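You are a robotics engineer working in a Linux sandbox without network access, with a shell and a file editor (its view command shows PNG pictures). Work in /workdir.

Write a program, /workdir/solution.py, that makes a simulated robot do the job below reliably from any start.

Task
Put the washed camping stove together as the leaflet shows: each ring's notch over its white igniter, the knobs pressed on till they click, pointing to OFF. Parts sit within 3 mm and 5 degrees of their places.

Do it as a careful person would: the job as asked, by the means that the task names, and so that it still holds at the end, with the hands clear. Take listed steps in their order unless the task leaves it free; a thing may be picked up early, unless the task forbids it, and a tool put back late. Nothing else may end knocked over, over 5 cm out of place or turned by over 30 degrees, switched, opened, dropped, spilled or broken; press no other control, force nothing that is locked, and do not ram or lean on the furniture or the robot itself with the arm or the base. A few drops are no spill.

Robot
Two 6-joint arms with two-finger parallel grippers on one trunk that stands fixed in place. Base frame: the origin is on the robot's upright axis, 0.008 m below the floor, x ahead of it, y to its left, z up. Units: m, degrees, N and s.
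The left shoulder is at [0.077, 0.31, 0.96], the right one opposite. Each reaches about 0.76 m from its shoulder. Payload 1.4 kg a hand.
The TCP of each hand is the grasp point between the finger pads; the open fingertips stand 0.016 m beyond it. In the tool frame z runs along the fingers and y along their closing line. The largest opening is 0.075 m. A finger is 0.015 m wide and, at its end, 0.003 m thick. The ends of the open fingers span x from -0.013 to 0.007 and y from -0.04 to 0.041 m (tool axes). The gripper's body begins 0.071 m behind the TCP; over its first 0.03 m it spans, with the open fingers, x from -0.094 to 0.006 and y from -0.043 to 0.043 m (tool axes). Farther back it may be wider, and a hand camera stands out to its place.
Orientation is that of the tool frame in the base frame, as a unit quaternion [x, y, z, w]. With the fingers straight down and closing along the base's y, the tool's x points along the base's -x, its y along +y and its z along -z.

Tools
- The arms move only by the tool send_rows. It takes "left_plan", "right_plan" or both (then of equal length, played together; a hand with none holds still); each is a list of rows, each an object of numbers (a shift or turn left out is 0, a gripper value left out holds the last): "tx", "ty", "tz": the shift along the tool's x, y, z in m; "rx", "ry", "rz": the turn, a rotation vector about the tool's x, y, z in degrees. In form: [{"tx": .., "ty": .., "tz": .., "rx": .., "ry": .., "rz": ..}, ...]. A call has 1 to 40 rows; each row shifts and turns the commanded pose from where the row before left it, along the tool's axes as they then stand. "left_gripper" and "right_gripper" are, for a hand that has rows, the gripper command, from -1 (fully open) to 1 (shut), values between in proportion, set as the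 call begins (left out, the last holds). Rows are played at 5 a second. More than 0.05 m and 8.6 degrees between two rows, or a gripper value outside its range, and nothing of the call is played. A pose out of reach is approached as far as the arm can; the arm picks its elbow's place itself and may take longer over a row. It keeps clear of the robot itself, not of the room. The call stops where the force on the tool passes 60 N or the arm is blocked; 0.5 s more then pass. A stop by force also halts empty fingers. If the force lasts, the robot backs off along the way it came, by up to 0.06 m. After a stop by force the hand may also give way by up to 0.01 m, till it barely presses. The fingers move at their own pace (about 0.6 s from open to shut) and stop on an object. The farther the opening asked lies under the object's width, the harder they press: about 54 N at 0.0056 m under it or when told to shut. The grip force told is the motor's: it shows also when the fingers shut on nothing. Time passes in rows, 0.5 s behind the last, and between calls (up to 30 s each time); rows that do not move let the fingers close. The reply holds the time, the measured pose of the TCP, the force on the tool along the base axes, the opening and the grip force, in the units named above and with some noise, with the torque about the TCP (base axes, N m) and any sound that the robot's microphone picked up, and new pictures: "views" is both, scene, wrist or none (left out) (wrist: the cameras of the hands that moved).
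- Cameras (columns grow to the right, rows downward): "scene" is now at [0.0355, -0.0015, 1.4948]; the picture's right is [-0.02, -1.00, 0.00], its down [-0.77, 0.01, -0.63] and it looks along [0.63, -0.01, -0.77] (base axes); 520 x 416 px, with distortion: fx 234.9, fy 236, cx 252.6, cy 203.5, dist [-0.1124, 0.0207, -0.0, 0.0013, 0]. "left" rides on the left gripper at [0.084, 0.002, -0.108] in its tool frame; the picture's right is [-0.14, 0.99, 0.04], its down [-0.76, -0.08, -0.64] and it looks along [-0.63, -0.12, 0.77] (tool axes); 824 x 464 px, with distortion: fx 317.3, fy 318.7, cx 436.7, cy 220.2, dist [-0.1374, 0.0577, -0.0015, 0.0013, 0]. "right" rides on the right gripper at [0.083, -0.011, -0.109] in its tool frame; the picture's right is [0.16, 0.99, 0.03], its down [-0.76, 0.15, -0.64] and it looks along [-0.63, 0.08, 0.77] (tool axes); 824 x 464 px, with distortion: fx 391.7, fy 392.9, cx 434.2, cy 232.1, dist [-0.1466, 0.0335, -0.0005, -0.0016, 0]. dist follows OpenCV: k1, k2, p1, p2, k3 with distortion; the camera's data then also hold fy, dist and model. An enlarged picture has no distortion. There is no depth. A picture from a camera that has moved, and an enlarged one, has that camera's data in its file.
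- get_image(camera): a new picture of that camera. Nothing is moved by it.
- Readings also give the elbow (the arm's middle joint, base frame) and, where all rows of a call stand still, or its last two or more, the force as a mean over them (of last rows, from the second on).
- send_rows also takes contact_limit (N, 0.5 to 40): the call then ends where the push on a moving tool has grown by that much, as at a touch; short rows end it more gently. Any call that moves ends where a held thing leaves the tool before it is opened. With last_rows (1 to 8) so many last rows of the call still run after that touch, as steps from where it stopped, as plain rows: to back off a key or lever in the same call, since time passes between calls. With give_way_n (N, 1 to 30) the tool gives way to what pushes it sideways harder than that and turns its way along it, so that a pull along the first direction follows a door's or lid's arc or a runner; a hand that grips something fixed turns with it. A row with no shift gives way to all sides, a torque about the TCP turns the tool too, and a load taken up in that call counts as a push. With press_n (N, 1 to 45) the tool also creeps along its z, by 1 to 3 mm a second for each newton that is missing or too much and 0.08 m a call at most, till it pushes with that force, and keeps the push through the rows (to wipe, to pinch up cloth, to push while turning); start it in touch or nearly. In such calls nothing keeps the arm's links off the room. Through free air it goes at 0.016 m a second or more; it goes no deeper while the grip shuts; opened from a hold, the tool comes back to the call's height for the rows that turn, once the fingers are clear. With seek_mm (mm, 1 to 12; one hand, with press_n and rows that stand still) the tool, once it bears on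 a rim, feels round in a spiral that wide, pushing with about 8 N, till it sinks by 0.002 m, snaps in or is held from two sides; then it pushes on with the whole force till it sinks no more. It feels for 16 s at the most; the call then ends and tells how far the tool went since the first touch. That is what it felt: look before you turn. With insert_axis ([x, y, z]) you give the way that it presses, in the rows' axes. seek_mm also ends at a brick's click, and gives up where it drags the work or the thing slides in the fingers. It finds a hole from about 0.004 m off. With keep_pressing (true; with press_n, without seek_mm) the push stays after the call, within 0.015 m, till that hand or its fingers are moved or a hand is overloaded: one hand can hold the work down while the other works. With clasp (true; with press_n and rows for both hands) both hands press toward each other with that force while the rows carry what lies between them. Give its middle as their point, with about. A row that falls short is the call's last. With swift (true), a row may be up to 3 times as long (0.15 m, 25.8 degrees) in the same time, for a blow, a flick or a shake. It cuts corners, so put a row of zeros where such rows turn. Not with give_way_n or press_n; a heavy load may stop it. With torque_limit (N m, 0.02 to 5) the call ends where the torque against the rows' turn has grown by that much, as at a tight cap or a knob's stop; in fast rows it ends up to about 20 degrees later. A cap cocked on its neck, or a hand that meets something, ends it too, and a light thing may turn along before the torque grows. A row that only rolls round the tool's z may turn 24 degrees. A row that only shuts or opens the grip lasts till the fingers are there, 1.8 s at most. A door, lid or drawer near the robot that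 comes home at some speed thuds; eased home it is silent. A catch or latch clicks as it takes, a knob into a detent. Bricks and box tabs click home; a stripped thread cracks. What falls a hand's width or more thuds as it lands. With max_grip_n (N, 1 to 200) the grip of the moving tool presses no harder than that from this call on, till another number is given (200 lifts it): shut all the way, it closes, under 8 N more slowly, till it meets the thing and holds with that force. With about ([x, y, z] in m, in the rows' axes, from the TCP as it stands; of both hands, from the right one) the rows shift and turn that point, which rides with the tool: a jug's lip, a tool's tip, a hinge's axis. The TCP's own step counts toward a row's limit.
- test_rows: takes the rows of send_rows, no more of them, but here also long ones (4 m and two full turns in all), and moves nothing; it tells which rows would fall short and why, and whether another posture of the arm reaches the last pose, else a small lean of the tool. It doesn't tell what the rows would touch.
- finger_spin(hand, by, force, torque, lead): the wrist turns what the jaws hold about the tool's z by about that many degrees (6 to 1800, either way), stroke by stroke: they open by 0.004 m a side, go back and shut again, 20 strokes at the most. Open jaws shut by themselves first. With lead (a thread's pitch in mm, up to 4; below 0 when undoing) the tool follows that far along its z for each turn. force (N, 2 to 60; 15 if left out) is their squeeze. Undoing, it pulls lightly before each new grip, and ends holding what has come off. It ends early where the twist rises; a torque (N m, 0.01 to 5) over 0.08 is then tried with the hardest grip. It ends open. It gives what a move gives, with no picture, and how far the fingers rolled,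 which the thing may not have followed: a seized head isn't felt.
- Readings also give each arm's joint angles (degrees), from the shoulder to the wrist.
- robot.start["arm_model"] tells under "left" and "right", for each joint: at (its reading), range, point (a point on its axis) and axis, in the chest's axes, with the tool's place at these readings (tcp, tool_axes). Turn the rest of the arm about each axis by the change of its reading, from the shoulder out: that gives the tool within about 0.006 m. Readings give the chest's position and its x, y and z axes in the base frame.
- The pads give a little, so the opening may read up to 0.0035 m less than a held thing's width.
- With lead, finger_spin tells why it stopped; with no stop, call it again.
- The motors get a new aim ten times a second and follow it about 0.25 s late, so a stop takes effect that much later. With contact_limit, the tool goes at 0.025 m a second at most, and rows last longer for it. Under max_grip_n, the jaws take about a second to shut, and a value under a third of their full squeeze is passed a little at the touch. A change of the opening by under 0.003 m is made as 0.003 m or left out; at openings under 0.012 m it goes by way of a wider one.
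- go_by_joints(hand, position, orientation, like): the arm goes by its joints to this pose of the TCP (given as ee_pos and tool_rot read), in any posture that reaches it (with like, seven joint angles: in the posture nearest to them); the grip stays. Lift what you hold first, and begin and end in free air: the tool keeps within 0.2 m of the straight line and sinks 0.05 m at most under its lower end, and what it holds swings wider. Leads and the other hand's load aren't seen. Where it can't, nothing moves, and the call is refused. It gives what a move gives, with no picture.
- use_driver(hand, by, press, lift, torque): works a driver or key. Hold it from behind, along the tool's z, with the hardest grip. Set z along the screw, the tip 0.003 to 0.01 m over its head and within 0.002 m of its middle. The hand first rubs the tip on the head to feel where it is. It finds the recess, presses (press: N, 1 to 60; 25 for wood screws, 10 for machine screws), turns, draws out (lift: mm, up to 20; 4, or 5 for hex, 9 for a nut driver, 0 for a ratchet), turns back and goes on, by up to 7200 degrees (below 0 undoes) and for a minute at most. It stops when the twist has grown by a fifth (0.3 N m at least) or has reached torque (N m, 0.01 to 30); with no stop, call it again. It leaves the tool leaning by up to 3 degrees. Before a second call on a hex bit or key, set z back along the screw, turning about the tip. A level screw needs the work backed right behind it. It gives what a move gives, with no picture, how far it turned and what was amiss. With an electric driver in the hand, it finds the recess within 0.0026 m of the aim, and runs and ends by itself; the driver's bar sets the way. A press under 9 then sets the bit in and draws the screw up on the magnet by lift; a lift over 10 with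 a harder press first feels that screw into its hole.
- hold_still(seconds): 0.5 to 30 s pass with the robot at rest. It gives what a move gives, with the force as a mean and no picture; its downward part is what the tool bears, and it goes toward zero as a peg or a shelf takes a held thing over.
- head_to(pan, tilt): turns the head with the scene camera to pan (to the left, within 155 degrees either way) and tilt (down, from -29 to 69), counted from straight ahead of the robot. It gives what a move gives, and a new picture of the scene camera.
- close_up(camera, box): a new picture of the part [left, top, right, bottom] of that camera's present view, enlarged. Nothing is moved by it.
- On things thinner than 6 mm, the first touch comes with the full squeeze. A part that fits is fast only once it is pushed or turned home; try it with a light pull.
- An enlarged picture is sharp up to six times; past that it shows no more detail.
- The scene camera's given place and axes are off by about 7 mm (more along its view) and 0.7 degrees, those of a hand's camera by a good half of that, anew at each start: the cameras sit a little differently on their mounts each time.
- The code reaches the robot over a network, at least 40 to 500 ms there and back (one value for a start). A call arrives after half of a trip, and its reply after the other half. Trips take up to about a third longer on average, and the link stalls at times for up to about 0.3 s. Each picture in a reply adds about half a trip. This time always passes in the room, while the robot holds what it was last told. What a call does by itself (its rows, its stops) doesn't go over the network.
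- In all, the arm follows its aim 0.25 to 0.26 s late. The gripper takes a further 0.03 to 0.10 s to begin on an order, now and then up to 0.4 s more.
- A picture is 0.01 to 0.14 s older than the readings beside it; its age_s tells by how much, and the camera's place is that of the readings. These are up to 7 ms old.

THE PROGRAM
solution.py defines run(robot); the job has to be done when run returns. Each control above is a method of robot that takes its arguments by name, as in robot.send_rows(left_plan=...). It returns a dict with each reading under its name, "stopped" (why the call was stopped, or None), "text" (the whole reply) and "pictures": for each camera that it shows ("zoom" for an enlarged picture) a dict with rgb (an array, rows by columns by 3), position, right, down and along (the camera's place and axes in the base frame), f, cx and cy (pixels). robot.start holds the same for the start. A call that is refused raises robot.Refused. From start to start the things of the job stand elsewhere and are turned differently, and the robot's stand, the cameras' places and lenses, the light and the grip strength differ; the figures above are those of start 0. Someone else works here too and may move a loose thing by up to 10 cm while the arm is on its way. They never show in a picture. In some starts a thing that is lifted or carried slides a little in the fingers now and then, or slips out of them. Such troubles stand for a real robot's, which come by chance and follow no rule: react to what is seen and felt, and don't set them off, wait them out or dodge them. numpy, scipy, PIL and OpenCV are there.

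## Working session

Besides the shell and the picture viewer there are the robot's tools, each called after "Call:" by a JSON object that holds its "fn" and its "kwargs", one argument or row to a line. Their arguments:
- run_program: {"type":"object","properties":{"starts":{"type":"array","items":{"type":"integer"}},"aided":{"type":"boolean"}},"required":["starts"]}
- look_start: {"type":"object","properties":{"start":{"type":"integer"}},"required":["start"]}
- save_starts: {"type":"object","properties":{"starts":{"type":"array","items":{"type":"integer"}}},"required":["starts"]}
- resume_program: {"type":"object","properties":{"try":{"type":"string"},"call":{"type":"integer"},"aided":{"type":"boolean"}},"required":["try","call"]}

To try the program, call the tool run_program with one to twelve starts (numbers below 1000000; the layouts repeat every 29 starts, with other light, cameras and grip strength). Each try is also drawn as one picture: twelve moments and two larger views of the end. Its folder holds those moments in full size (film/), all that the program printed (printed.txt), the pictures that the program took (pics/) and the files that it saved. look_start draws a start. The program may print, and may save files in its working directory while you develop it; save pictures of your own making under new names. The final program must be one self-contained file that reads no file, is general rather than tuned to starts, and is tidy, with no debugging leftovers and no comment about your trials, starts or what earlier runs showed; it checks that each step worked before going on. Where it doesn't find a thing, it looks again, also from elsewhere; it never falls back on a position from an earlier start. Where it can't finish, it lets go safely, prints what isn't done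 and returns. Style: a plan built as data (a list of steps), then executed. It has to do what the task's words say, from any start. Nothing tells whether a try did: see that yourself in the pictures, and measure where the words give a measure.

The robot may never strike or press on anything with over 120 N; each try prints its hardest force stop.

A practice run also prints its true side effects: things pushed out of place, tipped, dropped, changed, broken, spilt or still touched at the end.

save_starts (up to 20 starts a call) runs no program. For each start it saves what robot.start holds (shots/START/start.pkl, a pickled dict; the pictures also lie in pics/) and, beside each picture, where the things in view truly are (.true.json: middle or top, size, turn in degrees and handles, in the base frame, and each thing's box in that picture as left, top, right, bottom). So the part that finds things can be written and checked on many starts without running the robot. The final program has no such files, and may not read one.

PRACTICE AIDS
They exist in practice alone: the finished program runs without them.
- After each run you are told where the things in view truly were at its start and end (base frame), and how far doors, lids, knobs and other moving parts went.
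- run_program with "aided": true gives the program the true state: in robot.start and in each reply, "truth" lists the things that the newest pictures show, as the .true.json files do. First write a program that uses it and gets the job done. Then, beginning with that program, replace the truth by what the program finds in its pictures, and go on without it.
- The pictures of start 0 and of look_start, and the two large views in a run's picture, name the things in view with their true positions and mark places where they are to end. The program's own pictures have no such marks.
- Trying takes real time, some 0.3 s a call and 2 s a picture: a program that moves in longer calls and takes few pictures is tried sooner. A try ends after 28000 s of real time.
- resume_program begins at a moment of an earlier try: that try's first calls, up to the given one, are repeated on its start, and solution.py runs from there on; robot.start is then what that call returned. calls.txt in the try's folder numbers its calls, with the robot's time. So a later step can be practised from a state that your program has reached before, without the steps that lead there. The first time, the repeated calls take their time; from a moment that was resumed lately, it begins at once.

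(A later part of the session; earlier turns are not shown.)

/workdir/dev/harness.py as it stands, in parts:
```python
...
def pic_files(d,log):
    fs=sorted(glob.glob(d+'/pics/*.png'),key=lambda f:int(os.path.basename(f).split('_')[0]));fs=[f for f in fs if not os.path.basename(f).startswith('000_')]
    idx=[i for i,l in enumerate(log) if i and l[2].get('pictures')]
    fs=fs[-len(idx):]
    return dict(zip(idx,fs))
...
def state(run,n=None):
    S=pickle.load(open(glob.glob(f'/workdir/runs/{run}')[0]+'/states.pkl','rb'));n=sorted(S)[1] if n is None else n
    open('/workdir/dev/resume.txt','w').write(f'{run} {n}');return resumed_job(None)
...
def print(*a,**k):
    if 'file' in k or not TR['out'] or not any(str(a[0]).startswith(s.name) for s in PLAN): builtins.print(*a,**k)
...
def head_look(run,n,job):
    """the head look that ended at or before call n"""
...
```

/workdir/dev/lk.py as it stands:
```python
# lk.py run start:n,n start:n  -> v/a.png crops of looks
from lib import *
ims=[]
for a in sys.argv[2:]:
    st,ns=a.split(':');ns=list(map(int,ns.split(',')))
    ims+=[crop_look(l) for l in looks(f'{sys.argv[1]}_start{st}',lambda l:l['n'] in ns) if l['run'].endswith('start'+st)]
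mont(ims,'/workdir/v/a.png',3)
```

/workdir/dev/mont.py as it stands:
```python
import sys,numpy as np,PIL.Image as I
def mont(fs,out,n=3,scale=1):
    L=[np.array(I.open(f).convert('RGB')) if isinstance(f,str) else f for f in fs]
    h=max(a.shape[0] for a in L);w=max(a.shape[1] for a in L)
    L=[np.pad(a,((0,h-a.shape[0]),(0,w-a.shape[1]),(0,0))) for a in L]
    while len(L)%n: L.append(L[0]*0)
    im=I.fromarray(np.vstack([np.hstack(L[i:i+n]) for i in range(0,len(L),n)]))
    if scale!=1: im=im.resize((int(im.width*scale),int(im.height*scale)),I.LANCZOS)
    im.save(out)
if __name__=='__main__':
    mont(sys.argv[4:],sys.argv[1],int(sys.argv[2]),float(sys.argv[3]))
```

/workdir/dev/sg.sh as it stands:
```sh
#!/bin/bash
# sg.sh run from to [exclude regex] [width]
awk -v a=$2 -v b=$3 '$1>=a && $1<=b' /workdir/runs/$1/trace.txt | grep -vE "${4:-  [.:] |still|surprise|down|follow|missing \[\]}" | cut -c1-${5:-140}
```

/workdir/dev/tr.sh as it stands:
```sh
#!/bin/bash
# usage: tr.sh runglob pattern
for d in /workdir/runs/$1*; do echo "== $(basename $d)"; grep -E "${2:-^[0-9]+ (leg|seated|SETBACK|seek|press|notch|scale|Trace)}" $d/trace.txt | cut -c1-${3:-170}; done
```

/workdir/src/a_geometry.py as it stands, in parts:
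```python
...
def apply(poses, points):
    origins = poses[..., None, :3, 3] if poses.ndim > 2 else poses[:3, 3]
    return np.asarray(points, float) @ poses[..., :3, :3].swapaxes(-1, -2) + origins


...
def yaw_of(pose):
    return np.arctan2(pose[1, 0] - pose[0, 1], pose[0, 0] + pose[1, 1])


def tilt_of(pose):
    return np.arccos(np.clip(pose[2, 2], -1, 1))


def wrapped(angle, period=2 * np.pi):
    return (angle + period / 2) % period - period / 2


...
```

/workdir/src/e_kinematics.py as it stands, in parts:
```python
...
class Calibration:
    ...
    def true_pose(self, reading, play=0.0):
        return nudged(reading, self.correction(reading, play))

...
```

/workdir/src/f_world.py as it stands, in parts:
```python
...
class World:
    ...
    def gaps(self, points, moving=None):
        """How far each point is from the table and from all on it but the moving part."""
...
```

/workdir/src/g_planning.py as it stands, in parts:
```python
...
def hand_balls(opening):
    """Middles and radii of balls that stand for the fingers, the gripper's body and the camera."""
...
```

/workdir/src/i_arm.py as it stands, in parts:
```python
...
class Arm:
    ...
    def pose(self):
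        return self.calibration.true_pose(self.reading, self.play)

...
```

```bash
cd /workdir/dev; pkill -f p3.py; cat /tmp/a /tmp/b | wc -l; sort -n /tmp/a /tmp/b | grep -E '[!*(]' | cut -c1-150
```

```text
0
```

Call:
{"fn": "run_program", "kwargs": {
  "starts": [0,3,21,24,27,1],
  "aided": true
}}

```text
start 0: the program ran to its end; ended at 1005 s after 776 calls; force stops 0; side effects: none; picture: runs/022_start0/film.png
truly, at the start (base frame, m): medium burner ring middle [0.492, 0.27, 0.76], turned -93.0 degrees; medium burner cap middle [0.449, 0.019, 0.753], turned -111.0 degrees; pan support middle [0.608, 0.555, 0.769], turned -28.0 degrees; small burner ring middle [0.549, -0.299, 0.76], turned -165.0 degrees; small burner cap middle [0.405, -0.358, 0.753], turned 18.0 degrees; pan support middle [0.744, 0.464, 0.769], turned 139.0 degrees; large burner ring middle [0.487, -0.423, 0.76], turned 15.0 degrees; large burner cap middle [0.452, 0.11, 0.753], turned -72.0 degrees; pan support middle [0.696, -0.331, 0.769], turned 121.0 degrees; stove knob middle [0.492, 0.177, 0.76], turned 113.0 degrees; stove knob middle [0.391, -0.196, 0.76], turned -54.0 degrees; stove knob middle [0.42, -0.095, 0.76], turned -20.0 degrees; camping stove middle [0.653, 0.065, 0.784], turned -98.0 degrees
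truly, at the end (base frame, m): medium burner ring middle [0.696, 0.21, 0.812], turned -99.0 degrees; medium burner cap middle [0.695, 0.21, 0.823], turned -120.0 degrees; pan support middle [0.696, 0.21, 0.82], turned -98.0 degrees; small burner ring middle [0.675, 0.062, 0.812], turned -101.0 degrees; small burner cap middle [0.675, 0.062, 0.823], turned -156.0 degrees; pan support middle [0.675, 0.061, 0.82], turned 82.0 degrees; large burner ring middle [0.654, -0.086, 0.812], turned -99.0 degrees; large burner cap middle [0.653, -0.086, 0.823], turned -66.0 degrees; pan support middle [0.655, -0.087, 0.82], turned 82.0 degrees; stove knob middle [0.581, 0.226, 0.818], turned -98.0 degrees; stove knob middle [0.54, -0.07, 0.818], turned -97.0 degrees; stove knob middle [0.561, 0.078, 0.818], turned -98.0 degrees
The stove is put together.
cpu 47

start 3: the program ran to its end; ended at 1846 s after 1870 calls; force stops 0; side effects: none; picture: runs/022_start3/film.png
truly, at the start (base frame, m): medium burner ring middle [0.496, 0.155, 0.744], turned -15.0 degrees; medium burner cap middle [0.449, 0.216, 0.737], turned 50.0 degrees; pan support middle [0.458, 0.541, 0.755], turned -141.0 degrees; small burner ring middle [0.67, -0.283, 0.744], turned 129.0 degrees; small burner cap middle [0.514, 0.049, 0.737], turned -139.0 degrees; pan support middle [0.658, 0.594, 0.755], turned -80.0 degrees; large burner ring middle [0.535, -0.145, 0.744], turned -57.0 degrees; large burner cap middle [0.494, -0.033, 0.737], turned -71.0 degrees; pan support middle [0.738, -0.108, 0.755], turned 65.0 degrees; stove knob middle [0.442, 0.322, 0.744], turned -29.0 degrees; stove knob middle [0.628, -0.219, 0.744], turned 53.0 degrees; stove knob middle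 [0.46, 0.062, 0.744], turned 136.0 degrees
truly, at the end (base frame, m): medium burner ring middle [0.474, 0.134, 0.754], turned 34.0 degrees; medium burner cap middle [0.449, 0.216, 0.737], turned 50.0 degrees; pan support middle [0.458, 0.541, 0.755], turned -141.0 degrees; small burner ring middle [0.673, 0.226, 0.801], turned -83.0 degrees; small burner cap middle [0.506, 0.049, 0.737], turned -136.0 degrees; pan support middle [0.658, 0.594, 0.755], turned -80.0 degrees; large burner ring middle [0.694, 0.064, 0.801], turned -82.0 degrees; large burner cap middle [0.494, -0.033, 0.737], turned -71.0 degrees; pan support middle [0.738, -0.108, 0.755], turned 65.0 degrees; stove knob middle [0.442, 0.322, 0.744], turned -29.0 degrees; stove knob middle [0.628, -0.219, 0.744], turned 53.0 degrees; stove knob middle [0.46, 0.062, 0.744], turned 136.0 degrees
Not done: seat the rings with their notches over the igniters; put the caps on the rings; set the pan supports into the wells; press the knobs on, pointing to OFF
cpu 531

start 21: the program ran to its end; ended at 1131 s after 775 calls; force stops 0; side effects: none; picture: runs/022_start21/film.png
truly, at the start (base frame, m): medium burner ring middle [0.546, -0.283, 0.746], turned -63.0 degrees; medium burner cap middle [0.488, 0.142, 0.738], turned 80.0 degrees; pan support middle [0.589, 0.425, 0.756], turned 106.0 degrees; small burner ring middle [0.46, -0.36, 0.746], turned 149.0 degrees; small burner cap middle [0.493, -0.209, 0.738], turned 11.0 degrees; pan support middle [0.802, 0.351, 0.756], turned 1.0 degrees; large burner ring middle [0.495, 0.267, 0.746], turned 143.0 degrees; large burner cap middle [0.468, -0.034, 0.738], turned -96.0 degrees; pan support middle [0.707, -0.465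, 0.756], turned 0.0 degrees; stove knob middle [0.513, 0.079, 0.746], turned 114.0 degrees; stove knob middle [0.678, -0.332, 0.746], turned 102.0 degrees; stove knob middle [0.503, -0.103, 0.746], turned 155.0 degrees
truly, at the end (base frame, m): medium burner ring middle [0.712, 0.179, 0.803], turned -95.0 degrees; medium burner cap middle [0.711, 0.18, 0.815], turned 104.0 degrees; pan support middle [0.712, 0.178, 0.811], turned 84.0 degrees; small burner ring middle [0.695, 0.017, 0.803], turned -95.0 degrees; small burner cap middle [0.694, 0.017, 0.815], turned 10.0 degrees; pan support middle [0.695, 0.017, 0.811], turned -6.0 degrees; large burner ring middle [0.679, -0.146, 0.803], turned -96.0 degrees; large burner cap middle [0.679, -0.146, 0.815], turned -72.0 degrees; pan support middle [0.678, -0.146, 0.811], turned -6.0 degrees; stove knob middle [0.503, 0.082, 0.746], turned 109.0 degrees; stove knob middle [0.678, -0.332, 0.746], turned 102.0 degrees; stove knob middle [0.57, 0.029, 0.809], turned -96.0 degrees
Not done: seat the rings with their notches over the igniters; put the caps on the rings; press the knobs on, pointing to OFF
cpu 62

start 24: the program ran to its end; ended at 841 s after 586 calls; force stops 0; side effects: none; picture: runs/022_start24/film.png
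truly, at the start (base frame, m): medium burner ring middle [0.531, -0.237, 0.749], turned -111.0 degrees; medium burner cap middle [0.336, -0.176, 0.742], turned 67.0 degrees; pan support middle [0.501, 0.496, 0.759], turned -2.0 degrees; small burner ring middle [0.428, -0.262, 0.749], turned -163.0 degrees; small burner cap middle [0.435, 0.372, 0.742], turned -92.0 degrees; pan support middle [0.701, 0.391, 0.759], turned 83.0 degrees; large burner ring middle [0.313, -0.266, 0.749], turned -28.0 degrees; large burner cap middle [0.388, -0.012, 0.742], turned 16.0 degrees; pan support middle [0.645, -0.393, 0.759], turned 66.0 degrees; stove knob middle [0.398, 0.223, 0.749], turned -1.0 degrees; stove knob middle [0.401, 0.063, 0.749], turned -140.0 degrees; stove knob middle [0.709, -0.254, 0.749], turned 140.0 degrees; camping stove middle [0.591, 0.055, 0.775], turned -99.0 degrees
truly, at the end (base frame, m): medium burner ring middle [0.641, 0.209, 0.805], turned -99.0 degrees; medium burner cap middle [0.641, 0.209, 0.817], turned 102.0 degrees; pan support middle [0.642, 0.21, 0.813], turned -9.0 degrees; small burner ring middle [0.615, 0.05, 0.805], turned -99.0 degrees; small burner cap middle [0.616, 0.05, 0.817], turned 169.0 degrees; pan support middle [0.615, 0.052, 0.813], turned 81.0 degrees; large burner ring middle [0.59, -0.107, 0.805], turned -99.0 degrees; large burner cap middle [0.589, -0.107, 0.817], turned 36.0 degrees; pan support middle [0.588, -0.107, 0.813], turned 81.0 degrees; stove knob middle [0.518, 0.229, 0.811], turned -100.0 degrees; stove knob middle [0.492, 0.071, 0.811], turned -100.0 degrees; stove knob middle [0.466, -0.088, 0.811], turned -98.0 degrees
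The stove is put together.
cpu 34

start 27: the program ran to its end; ended at 820 s after 638 calls; force stops 0; side effects: none; picture: runs/022_start27/film.png
truly, at the start (base frame, m): medium burner ring middle [0.35, -0.303, 0.748], turned 166.0 degrees; medium burner cap middle [0.361, 0.129, 0.741], turned -45.0 degrees; pan support middle [0.521, 0.48, 0.759], turned -1.0 degrees; small burner ring middle [0.313, -0.395, 0.748], turned -106.0 degrees; small burner cap middle [0.6, -0.355, 0.741], turned 27.0 degrees; pan support middle [0.689, 0.311, 0.759], turned -38.0 degrees; large burner ring middle [0.323, -0.208, 0.748], turned -157.0 degrees; large burner cap middle [0.402, 0.204, 0.741], turned -104.0 degrees; pan support middle [0.638, -0.47, 0.759], turned 174.0 degrees; stove knob middle [0.515, 0.304, 0.748], turned 63.0 degrees; stove knob middle [0.33, -0.067, 0.748], turned -180.0 degrees; stove knob middle [0.507, -0.35, 0.748], turned 21.0 degrees; camping stove middle [0.557, -0.039, 0.774], turned -102.0 degrees
truly, at the end (base frame, m): medium burner ring middle [0.616, 0.115, 0.805], turned -102.0 degrees; medium burner cap middle [0.617, 0.115, 0.818], turned -88.0 degrees; pan support middle [0.614, 0.116, 0.813], turned -12.0 degrees; small burner ring middle [0.581, -0.044, 0.805], turned -102.0 degrees; small burner cap middle [0.582, -0.044, 0.818], turned 32.0 degrees; pan support middle [0.581, -0.045, 0.813], turned -12.0 degrees; large burner ring middle [0.546, -0.205, 0.805], turned -102.0 degrees; large burner cap middle [0.547, -0.204, 0.818], turned -132.0 degrees; pan support middle [0.545, -0.205, 0.813], turned 168.0 degrees; stove knob middle [0.492, 0.142, 0.812], turned -101.0 degrees; stove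 knob middle [0.457, -0.018, 0.812], turned -101.0 degrees; stove knob middle [0.422, -0.177, 0.812], turned -102.0 degrees
The stove is put together.
cpu 39

start 1: the program ran to its end; ended at 840 s after 608 calls; force stops 0; side effects: none; picture: runs/022_start1/film.png
truly, at the start (base frame, m): medium burner ring middle [0.354, -0.348, 0.753], turned 162.0 degrees; medium burner cap middle [0.458, 0.187, 0.746], turned 78.0 degrees; pan support middle [0.596, 0.345, 0.763], turned 107.0 degrees; small burner ring middle [0.473, 0.428, 0.753], turned 25.0 degrees; small burner cap middle [0.422, -0.095, 0.746], turned -74.0 degrees; pan support middle [0.798, 0.283, 0.763], turned 94.0 degrees; large burner ring middle [0.355, -0.263, 0.753], turned 169.0 degrees; large burner cap middle [0.542, -0.463, 0.746], turned -27.0 degrees; pan support middle [0.677, -0.412, 0.763], turned 172.0 degrees; stove knob middle [0.423, 0.133, 0.753], turned -176.0 degrees; stove knob middle [0.449, -0.323, 0.753], turned -75.0 degrees; stove knob middle [0.414, 0.048, 0.753], turned 91.0 degrees; camping stove middle [0.615, -0.021, 0.778], turned -101.0 degrees
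truly, at the end (base frame, m): medium burner ring middle [0.667, 0.126, 0.806], turned -101.0 degrees; medium burner cap middle [0.667, 0.126, 0.818], turned 36.0 degrees; pan support middle [0.668, 0.126, 0.814], turned 79.0 degrees; small burner ring middle [0.637, -0.026, 0.806], turned -101.0 degrees; small burner cap middle [0.636, -0.026, 0.818], turned -128.0 degrees; pan support middle [0.638, -0.025, 0.814], turned 79.0 degrees; large burner ring middle [0.607, -0.177, 0.806], turned -100.0 degrees; large burner cap middle [0.607, -0.177, 0.818], turned 37.0 degrees; pan support middle [0.607, -0.176, 0.814], turned 169.0 degrees; stove knob middle [0.55, 0.149, 0.813], turned -102.0 degrees; stove knob middle [0.49, -0.154, 0.813], turned -101.0 degrees; stove knob middle [0.52, -0.002, 0.813], turned -101.0 degrees
The stove is put together.
cpu 36
```

```bash
cd /workdir; dev/tr.sh 022 "^[0-9]+ (SETBACK|seek)" 130 | awk '{k=$0; sub(/^[0-9]+ /,"",k); if(k!=p) print; p=k}'; dev/sg.sh 022_start3 48 260 "  [.:] |still|surprise|down|follow|missing \[\]|stove|drag|margin|hold" 150 | head -60
```

```text
== 022_start0
291 seek (1.3 0.3 2.3 -0.4 -1.3 0.3)
347 SETBACK the medium cap is not where it was
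497 SETBACK the fingers don't get down to the support
536 seek (0.9 0.1 1.5 -0.0 -0.2 0.1)
554 SETBACK the fingers don't get down to the support
588 seek (-0.4 2.4 3.0 0.9 -0.4 0.4)
== 022_start1
212 SETBACK the small cap is not where it was
== 022_start21
345 seek (0.3 -2.4 5.6 -0.2 -1.1 0.0)
661 SETBACK something holds the left hand back
676 SETBACK the fingers have not closed squarely on the spindle
== 022_start24
== 022_start27
285 SETBACK the fingers have not closed squarely on the small cap
== 022_start3
97 SETBACK something holds the left hand back
171 seek (0.7 2.3 0.1 0.4 -0.7 0.6)
255 SETBACK something holds the left hand back
355 SETBACK the fingers have not closed squarely on the medium ring
528 SETBACK not in sight: medium ring
48 lead small ring [ 0.54 -0.14  0.74] [sh 0.33 q 0.21 n 37]
49 lead small ring [ 0.77 -0.87  0.74] [sh 0.30 q 0.18 n 27]
49 lead small ring [0.5  0.16 0.74] [sh 0.37 q 0.28 n 40]
50 lead small ring [ 0.67 -0.28  0.74] [sh 0.99 q 0.90 n 103]
50 lead medium ring [ 0.77 -0.86  0.74] [sh 0.28 q 0.16 n 30]
50 lead medium ring [ 0.54 -0.14  0.74] [sh 0.43 q 0.31 n 56]
50 lead medium ring [0.5  0.16 0.74] [sh 0.98 q 0.89 n 125]
50 lead large ring [ 0.77 -0.87  0.74] [sh 0.20 q 0.10 n 27]
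50 lead large ring [ 0.53 -0.14  0.74] [sh 0.97 q 0.90 n 139]
63 width 0.006 0.006311
91 leg medium ring 0 left lean 50 w 48.4 open 60 head 45 from [0.49 0.16] to [0.65 0.38] last True
94 spot medium ring [sh 1.00 q 0.92 n 138] moved (0.3 0.8 0.5 0.0 -0.1 0.0) truth-est [-28.5  17.   -1.3] yaw -5.4 tilt 0/0.1
117 width 0.006 0.006311
138 leg large ring 2 left lean 55 w 56.8 open 69 head 45 from [ 0.54 -0.14] to [0.69 0.06] last True
142 spot large ring [sh 1.00 q 0.93 n 152] moved (-0.0 0.0 1.2 -0.0 -0.1 0.0) truth-est [-60.2  16.5  -1.9] yaw -6.3 tilt 0/0.1
148 width 0.0552 0.0568
171 seek (0.7 2.3 0.1 0.4 -0.7 0.6)
173 foot 0.0009178 (0.4 1.7 0.6 0.3 -0.7 0.5)
179 spot large ring [sh 0.98 q 0.91 n 144] moved (0.2 -0.0 0.4 -0.0 -0.1 0.2) truth-est [-38.    1.5  -2. ] yaw -6.2 tilt 0/0.1
179 seated large ring (0.2 -0.0 0.4 -0.0 -0.1 0.2) True
179 leg small ring 1 right lean 34 w 40.0 open 52 head -135 from [ 0.67 -0.28] to [ 0.54 -0.12] last False
183 spot small ring [sh 0.99 q 0.93 n 114] moved (0.6 -2.4 3.5 -0.2 -0.4 0.1) truth-est [-74.4   3.7  -4.4] yaw -5.9 tilt 0/0.3
188 width 0.0386 0.03997
206 spot small ring [sh 0.99 q 0.93 n 113] moved (0.2 0.3 2.9 -0.0 -0.2 -0.1) truth-est [-56.3  17.6  -3.8] yaw -6.0 tilt 0/0.2
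206 leg small ring 1 left lean 40 w 40.0 open 52 head 90 from [ 0.54 -0.12] to [0.67 0.22] last True
211 spot small ring [sh 1.00 q 0.92 n 112] moved (1.1 1.6 -2.5 0.2 0.1 0.2) truth-est [-57.3  15.9  -1.3] yaw -6.2 tilt 0/0.1
217 width 0.0389 0.03997
243 foot 0.002134 (1.0 -0.5 1.8 -0.2 -1.0 -0.0)
249 spot small ring [sh 0.99 q 0.91 n 106] moved (0.8 -0.3 0.2 -0.0 0.0 -0.0) truth-est [-22.    3.9  -1.7] yaw -6.0 tilt 0/0.0
249 seated small ring (0.8 -0.3 0.2 -0.0 0.0 -0.0) True
249 leg medium ring 0 left lean 50 w 48.4 open 60 head 45 from [0.49 0.16] to [0.65 0.38] last True
252 spot medium ring [sh 1.00 q 0.92 n 138] moved (0.5 1.1 0.1 0.0 -0.1 -0.0) truth-est [-29.6  21.7  -1.3] yaw -6.0 tilt 0/0.1
```

```bash
cd /workdir; dev/sg.sh 022_start3 63 135 "  [:] |still|surprise|missing \[\]|margin|lead|^(6[5-9]|7.|11[0-9]|12.) +\." 130 | head -50; dev/sg.sh 022_start21 655 662 "  [:] |still|surprise|missing \[\]" 130; cd dev; python - <<'E'
from lib import *
ims=[]
for run,ns in (('022_start3',[93,251,]),('022_start21',[657])):
    d='/workdir/runs/'+run;F=pic_files(d,pickle.load(open(d+'/log.pkl','rb')))
    for n in ns: ims.append(cv2.resize(cv2.imread(F[min(F,key=lambda k:abs(k-n))])[::-1,::-1,::-1],(520,293)))
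j=state('022_start3',528);k=head_look('022_start3',370,j);ims.append(k.tiles[1].rgb[60:353])
mont(ims,'/workdir/v/a.png',2)
E
```

```text
63   . L 1 lag (-1.5 0.9 -5.5 -0.0 0.6 0.1) F [ 0. -1.  2.] w 0.006 {'left_gripper': 1.0}  
63 width 0.006 0.006311
64   . L 3 lag (-16.8 8.1 -13.1 2.0 4.3 -0.0) F [ 3. -2.  1.] w 0.006   
64 drag 4.018 0.0009636
65 drag 5.151 0.001697
66 drag 4.456 0.006088
67 drag 5.148 0.007703
68 drag 5.055 0.01089
69 drag 4.71 0.01458
70 drag 5.543 0.01591
71 drag 5.253 0.01949
72 drag 5.148 0.0227
73 drag 4.926 0.02615
74 drag 5.234 0.02853
75 drag 4.953 0.03209
76 drag 5.671 0.03366
77 drag 5.211 0.03758
78 drag 5.378 0.04024
80   . L 1 lag (0.4 0.7 -0.1 0.1 0.0 0.1) F [-4.  2.  2.] w 0.006   
81   . L 1 lag (0.4 0.2 0.2 0.1 0.0 0.1) F [-0. -0.  0.] w 0.0218 {'left_gripper': 0.41333333333333333}  
82   . L 6 lag (2.2 -1.1 7.1 -0.2 -0.5 0.1) F [-0.  0. -1.] w 0.0218   
83   . L 42 lag (1.6 6.3 1.9 -0.1 -0.1 0.2) F [-0. -1. -2.] w 0.0218   
84   . L 42 lag (-0.1 0.8 1.7 -0.1 -0.1 0.2) F [ 1. -1.  0.] w 0.0218   
88 follow [sh 0.92 q 0.82 n 389] (-21.9 4.3 0.0 0.0 -0.0 -5.2)
91 leg medium ring 0 left lean 50 w 48.4 open 60 head 45 from [0.49 0.16] to [0.65 0.38] last True
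92   . L 33 lag (0.6 -0.6 -0.4 0.0 -0.1 0.3) F [-2.  0. -0.] w 0.06 {'left_gripper': -0.6102018484897394}  
93 stove L [sh 0.95 q 0.80 n 262] (-0.3 0.3 0.7 0.0 0.1 -0.1)
94 spot medium ring [sh 1.00 q 0.92 n 138] moved (0.3 0.8 0.5 0.0 -0.1 0.0) truth-est [-28.5  17.   -1.3] yaw -5.4 tilt 0/0.1
95   . L 6 lag (-3.0 1.6 -8.4 0.4 0.7 -0.2) F [-3.  1.  4.] w 0.0598   
96   . L 3 lag (-8.5 3.2 -26.9 -0.5 3.6 -0.8) F [-7.  1.  8.] w 0.0595   
97   . L 3 lag (-22.4 10.2 -39.9 0.7 7.8 -1.3) F [-7. -0. 12.] w 0.0595   
97 SETBACK something holds the left hand back
98   . L 3 lag (-0.8 -0.2 -2.5 -0.5 0.6 -0.2) F [-0.  0.  2.] w 0.0598   
99   . L 1 lag (0.4 -2.2 -2.4 -0.9 0.3 -0.5) F [-3.  1.  4.] w 0.0674 {'left_gripper': -0.8000000000000003}  
100   . L 6 lag (2.2 -0.8 5.5 -0.4 -0.1 0.1) F [-0.  0. -0.] w 0.0677   
101   . L 35 lag (-1.1 0.5 0.7 -0.3 0.1 0.1) F [-1. -1. -0.] w 0.0677   
105 follow [sh 0.91 q 0.81 n 384] (11.0 2.2 0.0 -0.0 -0.0 2.1)
109   . L 43 lag (-2.5 -19.8 -3.9 -0.3 -0.6 -1.6) F [-3.  2.  0.] w 0.0221 {'left_gripper': 0.41333333333333333}  
111 stove L [sh 0.95 q 0.84 n 187] (0.0 1.3 -0.3 0.1 -0.0 0.0)
115 down (-1.8 -0.3 7.1 0.2 0.3 -0.2) 0.002938
116 down (-0.3 -0.3 -0.7 0.1 0.3 -0.1) 0.002172
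117 width 0.006 0.006311
118 drag 4.103 0.0007937
119 drag 5.351 0.001297
120 drag 5.681 0.003638
121 drag 5.719 0.006563
122 drag 5.316 0.01037
123 drag 5.188 0.01362
124 drag 5.155 0.01669
125 drag 4.851 0.0203
655   . L 9 lag (0.6 0.3 -6.5 0.4 -0.2 0.3) F [1. 1. 1.] w 0.0245 {'left_gripper': 0.34436241877737417}  
656 stove L [sh 0.99 q 0.84 n 78] (0.5 0.2 -0.2 -0.0 -0.0 0.0)
657 spot knob [sh 0.95 q 0.83 n 60] moved (-0.2 0.2 0.4 -0.1 -0.3 1.3) truth-est [-33.3  18.1  -0.2] yaw -2.4 tilt 0/0.4
658   . L 6 lag (-0.9 1.0 -6.6 0.3 -0.6 0.1) F [ 1. -1.  1.] w 0.0245   
659   . L 3 lag (-3.0 -0.2 -22.9 -0.8 1.5 -0.7) F [-5.  1.  8.] w 0.0241   
660   . L 3 lag (-5.2 -0.8 -37.8 -2.2 3.8 -1.4) F [-12.   3.  13.] w 0.0241   
661   . L 2 lag (-23.7 4.8 -51.2 -0.5 7.8 -2.6) F [-7.  4. 11.] w 0.0241   
661 SETBACK something holds the left hand back
662   . L 3 lag (2.3 -1.5 -1.4 -0.6 -0.3 -0.2) F [-2.  2. -1.] w 0.0245   
```

View /workdir/v/a.png

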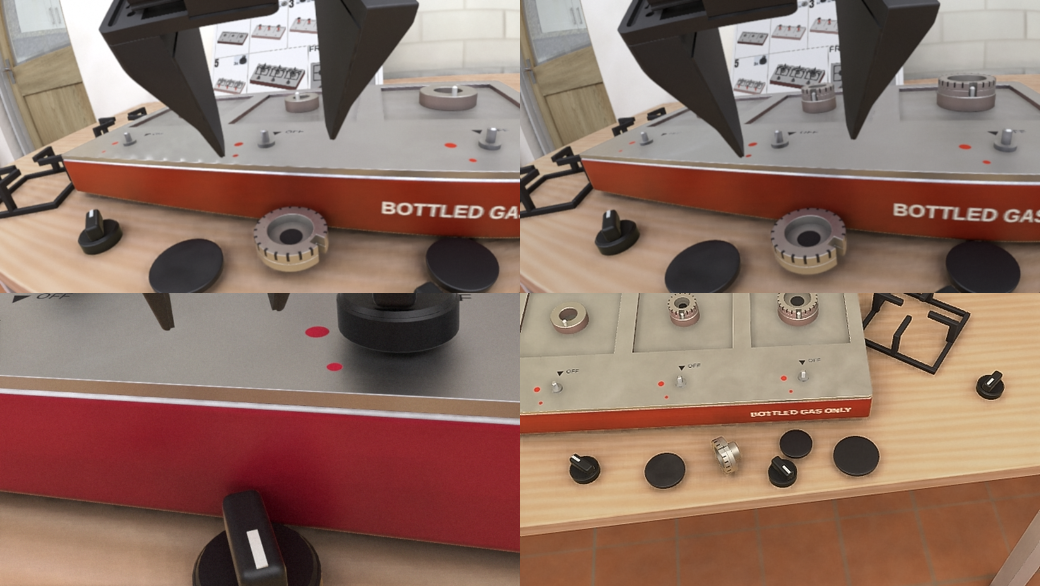

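```bash
cd /workdir/dev; cat > bl.py <<'E'
# bl.py run statecall call... : nearest balls at readings
from lib import *
run=sys.argv[1];j=state(run,int(sys.argv[2]));w=j.world;w.margin=0;M=pickle.load(open(f'/workdir/runs/{run}/moves.pkl','rb'));L=pickle.load(open(f'/workdir/runs/{run}/log.pkl','rb'))
for n,name,cmd,rd,*_ in M:
    if str(n) in sys.argv[3:]:
        a=next(a for a in j.arms if a.name==name);T=a.calibration.true_pose(rd);m,r=hand_balls(round(L[n][2][name+'_width'],3));p=min(w.parts,key=lambda p:norm(p.pose[:3,3]-T[:3,3]))
        G=w.gaps(apply(T,m),p)-r
        print(n,p,((inv(w.stove)@p.pose)[:3,3]/w.mm).round(),'lean',round(180-tilt_of(T)/DEG),'head',round(wrapped(np.arctan2(-T[0,1],T[1,1])-yaw_of(w.stove)-np.pi/2)/DEG),'tip',(apply(inv(w.stove)@T,[0,0,.015])/w.mm).round(),*[f'{G[i]/MM:.1f} {(m[i]/MM).round()} {(apply(inv(w.stove)@T,m[i])/w.mm).round()}' for i in np.argsort(G)[:2]])
E
python bl.py 022_start3 97 92 95 96 97;python bl.py 022_start21 661 655 658 659 660 661; python bl.py 022_start0 497 494 495 496 497; cd ..; dev/sg.sh 022_start0 485 497 "  [:] |still|surprise|missing \[\]|stove|margin" 130; dev/sg.sh 022_start27 275 286 "  [:] |still|surprise|missing \[\]|stove" 130
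```

```text
92 medium ring [  32. -142.  -58.] lean 34 head 24 tip [  31. -142.   28.] 25.1 [  6. -32.  16.] [  61. -133.   24.] 25.1 [  6. -30.  16.] [  59. -134.   24.]
95 medium ring [  32. -142.  -58.] lean 50 head 25 tip [  32. -135.   -2.] 1.7 [ -5. -32.  16.] [  59. -119.    2.] 5.4 [  6. -32.  16.] [  61. -125.   -6.]
96 medium ring [  32. -142.  -58.] lean 53 head 25 tip [  33. -133.   -3.] 0.6 [ -5. -32.  16.] [  59. -117.    1.] 2.7 [  6. -32.  16.] [  62. -123.   -8.]
97 medium ring [  32. -142.  -58.] lean 53 head 25 tip [  39. -125.   -8.] -5.1 [  6. -32.  16.] [  68. -115.  -11.] -4.0 [  6. -29.  16.] [  66. -116.  -11.]
655 knob [ -0. -86.   3.] lean 34 head 25 tip [ -39. -135.   33.] 30.9 [ 6. 15. 16.] [ -50. -145.   30.] 31.0 [ 6. 12. 16.] [ -48. -144.   30.]
658 knob [ -39. -137.  -58.] lean 50 head 26 tip [ -40. -132.   -4.] 2.3 [ -5. -15.  16.] [ -28. -122.   -0.] 8.5 [  6. -15.  16.] [ -26. -128.   -8.]
659 knob [ -39. -137.  -58.] lean 53 head 27 tip [ -42. -131.   -5.] 1.7 [ -5. -14.  16.] [ -31. -122.   -2.] 7.4 [  6. -14.  16.] [ -28. -127.  -10.]
660 knob [ -39. -137.  -58.] lean 53 head 27 tip [ -41. -131.   -7.] 1.3 [ -5. -14.  16.] [ -30. -121.   -3.] 7.1 [  6. -14.  16.] [ -27. -127.  -11.]
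661 knob [ -0. -86.   3.] lean 54 head 27 tip [ -37. -114.   -8.] -10.2 [  6. -14.  16.] [ -23. -110.  -12.] -9.1 [  6. -12.  16.] [ -25. -111.  -12.]
494 support [400. 112. -57.] lean 40 head 39 tip [424.  83.  -2.] 50.3 [ 6. 12. 16.] [417.  72.  -6.] 50.3 [ 6. 10. 16.] [419.  74.  -6.]
495 support [400. 112. -57.] lean 41 head 39 tip [422.  86.  -3.] 48.7 [ 6. 12. 16.] [415.  76.  -8.] 48.7 [ 6. 10. 16.] [417.  77.  -8.]
496 support [400. 112. -57.] lean 41 head 39 tip [421.  88.  -8.] 44.1 [ 6. 12. 16.] [414.  77. -12.] 44.2 [ 6. 10. 16.] [416.  79. -12.]
497 support [400. 112. -57.] lean 43 head 39 tip [421.  89.  -9.] 43.0 [ 6. 12. 16.] [414.  78. -14.] 43.1 [ 6. 10. 16.] [416.  79. -13.]
485   . L 4 lag (0.2 -0.9 -0.9 -0.1 -0.3 0.2) F [-1.  0. -1.] w 0.0194 {'left_gripper': 0.48741038569465645}  
487 spot support [sh 0.93 q 0.84 n 138] moved (0.3 0.2 0.4 -0.2 -0.2 -0.2) truth-est [ 0.4 -0.  -1.1] yaw 0.2 tilt 0/0.2
487 seated support (0.3 0.2 0.4 -0.2 -0.2 -0.2) True
487 leg support 2 right lean 40 w 7.2 open 19 head -0 from [ 0.69 -0.34] to [ 0.65 -0.09] last True
488   . L 37 lag (-1.3 -0.7 -1.4 -0.0 -0.2 -0.1) F [0. 0. 1.] w 0.0194   
489   . R 33 lag (-0.6 3.5 -1.6 0.1 0.3 0.5) F [-2.  1.  0.] w 0.019 {'right_gripper': 0.48741038569465645}  
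490 spot support [sh 0.95 q 0.89 n 146] moved (-1.2 0.9 1.3 -0.0 0.3 -0.0) truth-est [ 0.1 -1.5 -1.7] yaw 0.0 tilt 0/0.1
491   . R 4 lag (0.9 0.9 9.0 0.0 -1.1 -0.1) F [ 4. -1. -1.] w 0.019   
492   . R 1 lag (-0.9 3.0 4.0 0.2 -0.5 -0.0) F [ 2. -1.  1.] w 0.019   
493   . R 1 lag (-0.3 2.9 3.9 0.1 -0.4 0.2) F [ 0.  1. -0.] w 0.019   
494   . R 1 lag (0.1 3.7 3.8 0.0 -0.2 0.3) F [-0. -0. -0.] w 0.019   
495   . R 2 lag (-2.5 4.0 -4.9 0.1 0.6 0.2) F [-0. -1.  0.] w 0.019   
495 down (2.7 -0.6 16.8 -0.1 -1.0 -0.1) 0.004907
496   . R 2 lag (-6.4 3.8 -10.5 0.1 1.4 0.1) F [ 3. -1.  2.] w 0.019   
496 down (4.1 -0.1 12.3 -0.0 -1.8 0.0) 0.01051
497   . R 2 lag (-10.9 3.5 -19.7 -0.1 2.8 -0.1) F [ 0. -1.  6.] w 0.019   
497 down (4.7 0.7 11.2 0.1 -3.2 0.2) 0.01971
497 SETBACK the fingers don't get down to the support
275   . R 4 lag (1.3 0.6 -0.1 -0.1 0.0 -0.1) F [-1. -0.  0.] w 0.0729 {'right_gripper': -0.9459339247520318}  
277 spot large cap [sh 0.99 q 0.77 n 67] moved (1.9 0.1 0.3 -0.5 0.1 0.0) truth-est [-1.2 -0.8 -0.6] yaw 0.0 tilt 0/0.5
277 seated large cap (1.9 0.1 0.3 -0.5 0.1 0.0) True
277 margin 0.002
277 leg small cap 1 right lean 50 w 44.2 open 56 head -0 from [ 0.6  -0.35] to [ 0.58 -0.04] last True
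278   . R 11 lag (0.6 -1.8 -1.5 0.2 0.1 -0.5) F [-0. -1. -0.] w 0.0559 {'right_gripper': -0.49740042826871256}  
280 spot small cap [sh 0.99 q 0.86 n 67] moved (-0.8 -0.2 0.8 -0.1 -0.3 -0.0) truth-est [-2.3 -0.7 -0.1] yaw 0.0 tilt 0/0.2
281   . R 7 lag (-1.7 -1.8 -1.4 0.3 0.3 0.0) F [1. 0. 1.] w 0.0559   
282   . R 2 lag (-1.4 -1.6 -1.7 0.2 0.4 -0.1) F [ 1. -0.  1.] w 0.0559   
283   . R 2 lag (0.9 -1.9 0.7 0.1 -0.1 -0.1) F [-1.  0. -0.] w 0.0559   
283 down (-2.3 0.1 6.2 0.2 0.5 0.1) -0.0006564
284   . R 1 lag (1.2 -0.3 0.5 0.1 -0.4 -0.1) F [-2. -1.  1.] w 0.0559   
284 down (-0.2 -1.4 0.2 0.2 0.7 0.1) -0.000451
285   . R 1 lag (1.2 -0.1 0.2 0.1 -0.4 0.0) F [-1. -0.  1.] w 0 {'right_gripper': 1.0}  
285 width 0 0.04415
285 SETBACK the fingers have not closed squarely on the small cap
286   . R 1 lag (0.0 -0.4 -0.1 0.1 -0.0 -0.1) F [-0. -0.  0.] w 0   
```

```bash
cd /workdir/dev; cat > mv.py <<'E'
from lib import *
for d in sorted(glob.glob(f'/workdir/runs/{sys.argv[1]}*')):
    L=pickle.load(open(d+'/log.pkl','rb'));M={m[0]:m for m in pickle.load(open(d+'/moves.pkl','rb'))};prev=None
    for i,(n,k,o) in enumerate(L):
        T=o.get('truth')
        if not T or not o.get('pictures'): continue
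        if prev is None: prev={};
        for t in T:
            c=np.array(t['centre']);key=(t['name'],tuple(np.round(sorted(t['size']),2)) if 0 else t.get('id'))
            K=prev.setdefault(t['name'],[]);near=[q for q in K if norm(q[0]-c)<.012]
            if near: near[0][:]=c,i
            elif c[2]<L[0][2]['truth'][0]['foot_top_z'][0]+.026:
                if i>45 and not any(M[q][4].endswith(t['name'].split()[-1]) for q in range(max(i-12,0),i) if q in M):
                    q=min(K,key=lambda q:norm(q[0]-c));tc=[(j,round(min(norm(np.array(L[j][2][s+'_ee_pos'])-q[0]) for s in SIDES),3)) for j in range(q[1]-3,i+1) if 'left_ee_pos' in L[j][2] and L[j][0]=='send_rows']
                    print(d[14:],t['name'],'last seen',q[1],'now',i,(c-q[0]).round(3),'tilt',t['tilt'],tc[:7])
                K.append([c,i])
E
python mv.py 02; python mv.py 01[6-9]; cd ..;  dev/sg.sh 022_start21 662 720 "  [.:] |surprise|missing \[\]|stove|margin|down|still.*q 0.[789]" 130 | head -30
```

```text
020_start21 small burner cap last seen 54 now 82 [-0.03  0.    0.  ] tilt 0 [(52, np.float64(0.31)), (53, np.float64(0.27)), (55, np.float64(0.265)), (56, np.float64(0.261)), (57, np.float64(0.258)), (58, np.float64(0.256)), (59, np.float64(0.257))]
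020_start21 stove knob last seen 54 now 82 [-0.02  0.    0.  ] tilt 0 [(52, np.float64(0.216)), (53, np.float64(0.178)), (55, np.float64(0.172)), (56, np.float64(0.167)), (57, np.float64(0.162)), (58, np.float64(0.159)), (59, np.float64(0.16))]
022_start1 small burner cap last seen 209 now 211 [-0.01  0.06  0.  ] tilt 0 [(210, np.float64(0.069))]
022_start1 small burner cap last seen 211 now 212 [-0.01  0.02  0.  ] tilt 0 [(210, np.float64(0.095))]
022_start21 small burner cap last seen 54 now 81 [-0.03  0.    0.  ] tilt 0 [(52, np.float64(0.31)), (53, np.float64(0.271)), (55, np.float64(0.262)), (56, np.float64(0.259)), (57, np.float64(0.257)), (58, np.float64(0.256)), (59, np.float64(0.257))]
022_start21 stove knob last seen 54 now 81 [-0.02  0.    0.  ] tilt 0 [(52, np.float64(0.216)), (53, np.float64(0.18)), (55, np.float64(0.168)), (56, np.float64(0.163)), (57, np.float64(0.161)), (58, np.float64(0.16)), (59, np.float64(0.161))]
022_start27 small burner cap last seen 280 now 290 [0.05 0.01 0.  ] tilt 0 [(278, np.float64(0.086)), (281, np.float64(0.047)), (282, np.float64(0.034)), (283, np.float64(0.023)), (284, np.float64(0.017)), (285, np.float64(0.017)), (286, np.float64(0.017))]
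022_start3 medium burner ring last seen 345 now 360 [-0.02 -0.02  0.01] tilt 90 [(343, np.float64(0.092)), (346, np.float64(0.054)), (347, np.float64(0.052)), (348, np.float64(0.051)), (349, np.float64(0.015)), (350, np.float64(0.027)), (351, np.float64(0.036))]
017_start0 small burner cap last seen 193 now 204 [ 0.04 -0.02  0.  ] tilt 0 [(190, np.float64(0.034)), (191, np.float64(0.023)), (192, np.float64(0.022)), (194, np.float64(0.023)), (195, np.float64(0.023)), (196, np.float64(0.023)), (197, np.float64(0.023))]
017_start24 medium burner cap last seen 180 now 189 [ 0.06 -0.07  0.  ] tilt 0 [(177, np.float64(0.049)), (178, np.float64(0.041)), (179, np.float64(0.036)), (181, np.float64(0.035)), (182, np.float64(0.035)), (183, np.float64(0.036)), (184, np.float64(0.035))]
019_start21 small burner cap last seen 62 now 70 [-0.02  0.    0.  ] tilt 0 [(59, np.float64(0.131)), (60, np.float64(0.133)), (61, np.float64(0.134)), (63, np.float64(0.133)), (64, np.float64(0.131)), (65, np.float64(0.124)), (66, np.float64(0.112))]
019_start21 stove knob last seen 62 now 70 [-0.01  0.    0.  ] tilt 0 [(59, np.float64(0.106)), (60, np.float64(0.106)), (61, np.float64(0.108)), (63, np.float64(0.107)), (64, np.float64(0.105)), (65, np.float64(0.099)), (66, np.float64(0.09))]
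669 follow [sh 0.73 q 0.61 n 135] (20.0 -5.7 0.0 0.0 0.0 0.5)
669 still large cap [sh 0.71 q 0.64 n 20] (-1.9 -0.3 -0.0 0.0 0.0 0.0)
676 width 0.0173 0.006293
676 SETBACK the fingers have not closed squarely on the spindle
685 follow [sh 0.95 q 0.80 n 80] (-2.4 0.3 -0.0 0.0 0.0 0.1)
686 still large cap [sh 0.63 q 0.54 n 21] (0.0 -1.0 -0.0 0.0 0.0 0.0)
686 still large ring [sh 0.36 q 0.26 n 46] (0.3 -0.7 -0.0 -0.0 0.1 -0.3)
687 lead large cap [0.69 0.68 0.73] [sh 0.16 q 0.14 n 11]
688 lead large cap [0.7  0.84 0.73] [sh 0.23 q 0.19 n 15]
688 lead large cap [0.75 0.68 0.73] [sh 0.31 q 0.17 n 20]
689 lead large cap [ 0.22 -0.34  0.73] [sh 0.18 q 0.10 n 12]
689 lead large cap [0.69 0.75 0.73] [sh 0.13 q 0.11 n 9]
690 lead large cap [0.85 0.22 0.73] [sh 0.60 q 0.42 n 6]
691 lead large cap [0.21 0.67 0.73] [sh 0.15 q 0.05 n 9]
691 lead large cap [ 0.84 -0.14  0.73] [sh 0.25 q 0.05 n 7]
691 lead large cap [ 0.78 -0.13  0.79] [sh 0.20 q 0.13 n 10]
691 lead large cap [ 0.68 -0.15  0.8 ] [sh 0.66 q 0.57 n 28]
692 lead large ring [ 0.17 -0.48  0.73] [sh 0.16 q 0.08 n 26]
692 lead large ring [0.68 0.92 0.73] [sh 0.25 q 0.10 n 33]
692 lead large ring [0.84 0.16 0.73] [sh 0.29 q 0.11 n 10]
692 lead large ring [0.67 0.66 0.73] [sh 0.16 q 0.07 n 22]
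692 lead large ring [0.84 0.21 0.73] [sh 0.33 q 0.15 n 11]
693 lead large ring [0.17 0.47 0.73] [sh 0.20 q 0.09 n 29]
693 lead large ring [ 0.68 -0.15  0.78] [sh 0.34 q 0.25 n 43]
693 missing ['large cap', 'large ring']
700 width 0.0173 0.006293
700 SETBACK the fingers have not closed squarely on the spindle
709 follow [sh 0.85 q 0.72 n 79] (0.0 -0.1 -0.0 -0.0 0.0 -0.0)
710 lead large cap [0.69 0.68 0.73] [sh 0.24 q 0.21 n 15]
711 lead large cap [0.7  0.84 0.73] [sh 0.14 q 0.13 n 9]
```

```bash
cd /workdir; dev/sg.sh 022_start0 498 600 "  [:.] |still [a-z]* |still knob|surprise|missing \[\]|stove|margin|hold|follow" 120 | head -40; dev/sg.sh 022_start0 340 360 "  [:.] |still|surprise|missing \[\]|stove|margin|hold|follow|down" 120; cd dev; python lk.py 022 0:490,347,547
```

```text
505 leg support 1 left lean 45 w 7.2 open 33 head -0 from [0.76 0.44] to [0.67 0.06] last True
508 spot support [sh 0.94 q 0.88 n 147] moved (-0.6 -0.6 1.2 0.1 -0.2 0.1) truth-est [-0.6  0.3 -1.6] yaw -0.3 tilt 0/0.
511 down (0.3 -0.1 10.2 0.1 -0.4 0.1) 0.005762
512 down (-0.3 -0.2 -0.3 0.1 -0.4 0.1) 0.005162
513 width 0.0075 0.007222
531 down (-0.6 0.0 6.4 0.1 0.1 -0.1) 0.0003388
532 down (-0.4 -0.3 6.0 -0.0 0.0 -0.1) 0.00301
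533 down (0.0 -0.7 6.0 -0.1 -0.1 -0.2) 0.006111
534 down (0.6 -0.7 4.9 -0.2 -0.3 -0.0) 0.008109
535 down (0.7 -0.7 4.6 -0.3 -0.6 -0.0) 0.01092
536 seek (0.9 0.1 1.5 -0.0 -0.2 0.1)
537 down (0.7 0.1 0.1 -0.0 -0.2 0.2) 0.007119
539 foot 0.001197 (0.9 -0.8 0.8 -0.1 -0.3 0.1)
545 spot support [sh 0.81 q 0.74 n 114] moved (0.6 -0.5 0.3 0.0 -0.2 0.1) truth-est [-0.  -0.5 -1. ] yaw -0.1 tilt 0/0.2
545 seated support (0.6 -0.5 0.3 0.0 -0.2 0.1) True
545 leg support 2 right lean 40 w 7.2 open 19 head -0 from [ 0.69 -0.34] to [ 0.65 -0.09] last True
549 spot support [sh 0.97 q 0.90 n 154] moved (-0.7 -0.8 -0.0 0.1 0.0 -0.1) truth-est [ 0.3  0.4 -1.6] yaw -0.0 tilt 0/0
552 down (2.6 -0.9 15.9 -0.0 -0.9 -0.1) 0.003873
553 down (3.7 -0.4 12.8 0.0 -1.8 0.0) 0.01087
554 down (3.9 0.9 12.3 0.3 -2.9 0.2) 0.02057
554 SETBACK the fingers don't get down to the support
562 leg support 2 right lean 34 w 7.2 open 19 head -0 from [ 0.69 -0.34] to [ 0.65 -0.09] last True
564 spot support [sh 0.96 q 0.91 n 151] moved (4.4 -11.1 1.8 -0.2 -0.2 -0.7) truth-est [-4.8 10.3 -3.3] yaw 0.6 tilt 0/0
569 down (-0.6 1.1 9.5 0.0 -0.2 0.1) -0.001212
570 down (3.1 0.4 8.0 -0.2 -1.0 0.2) 0.007
571 down (-0.2 1.1 -5.8 -0.0 -0.6 0.2) 0.001049
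574 width 0.0071 0.007222
585 down (1.6 0.5 5.8 0.1 -0.2 -0.1) 0.001396
586 down (1.2 0.5 6.1 0.2 -0.7 -0.1) 0.004989
587 down (0.5 0.6 6.3 0.4 -1.0 -0.1) 0.008319
588 seek (-0.4 2.4 3.0 0.9 -0.4 0.4)
589 down (0.1 -0.5 1.2 0.8 -0.4 0.2) 0.005515
590 down (0.2 -0.5 1.1 0.8 -0.4 0.2) 0.007416
591 down (0.3 -0.7 0.8 0.8 -0.5 0.3) 0.009184
592 foot 0.00219 (0.6 -0.6 1.1 0.7 -0.4 0.3)
597 spot support [sh 0.84 q 0.75 n 99] moved (-0.0 0.2 -0.8 0.0 0.0 0.3) truth-est [ 1.2 -1.3  0.1] yaw -0.3 tilt 0/0.1
597 seated support (-0.0 0.2 -0.8 0.0 0.0 0.3) True
344 spot small cap [sh 0.97 q 0.77 n 68] moved (1.6 -0.3 -0.2 -0.0 0.2 -0.0) truth-est [-1.1  0.3 -1.5] yaw 0.0 tilt 0/0
344 seated small cap (1.6 -0.3 -0.2 -0.0 0.2 -0.0) True
344 leg medium cap 0 left lean 45 w 48.1 open 60 head -0 from [0.45 0.02] to [0.7 0.2] last True
347 spot medium cap [sh 0.04 q 0.04 n 3] moved (-10.0 8.4 -3.3 0.0 0.0 -0.0) truth-est [ 39.1 -16.1   3.1] yaw 0.0 tilt 
347 SETBACK the medium cap is not where it was
358 lead medium cap [0.48 0.01 0.75] [sh 0.97 q 0.91 n 64]
358 leg large cap 2 right lean 40 w 55.9 open 68 head -0 from [0.45 0.11] to [ 0.65 -0.09] last True
```

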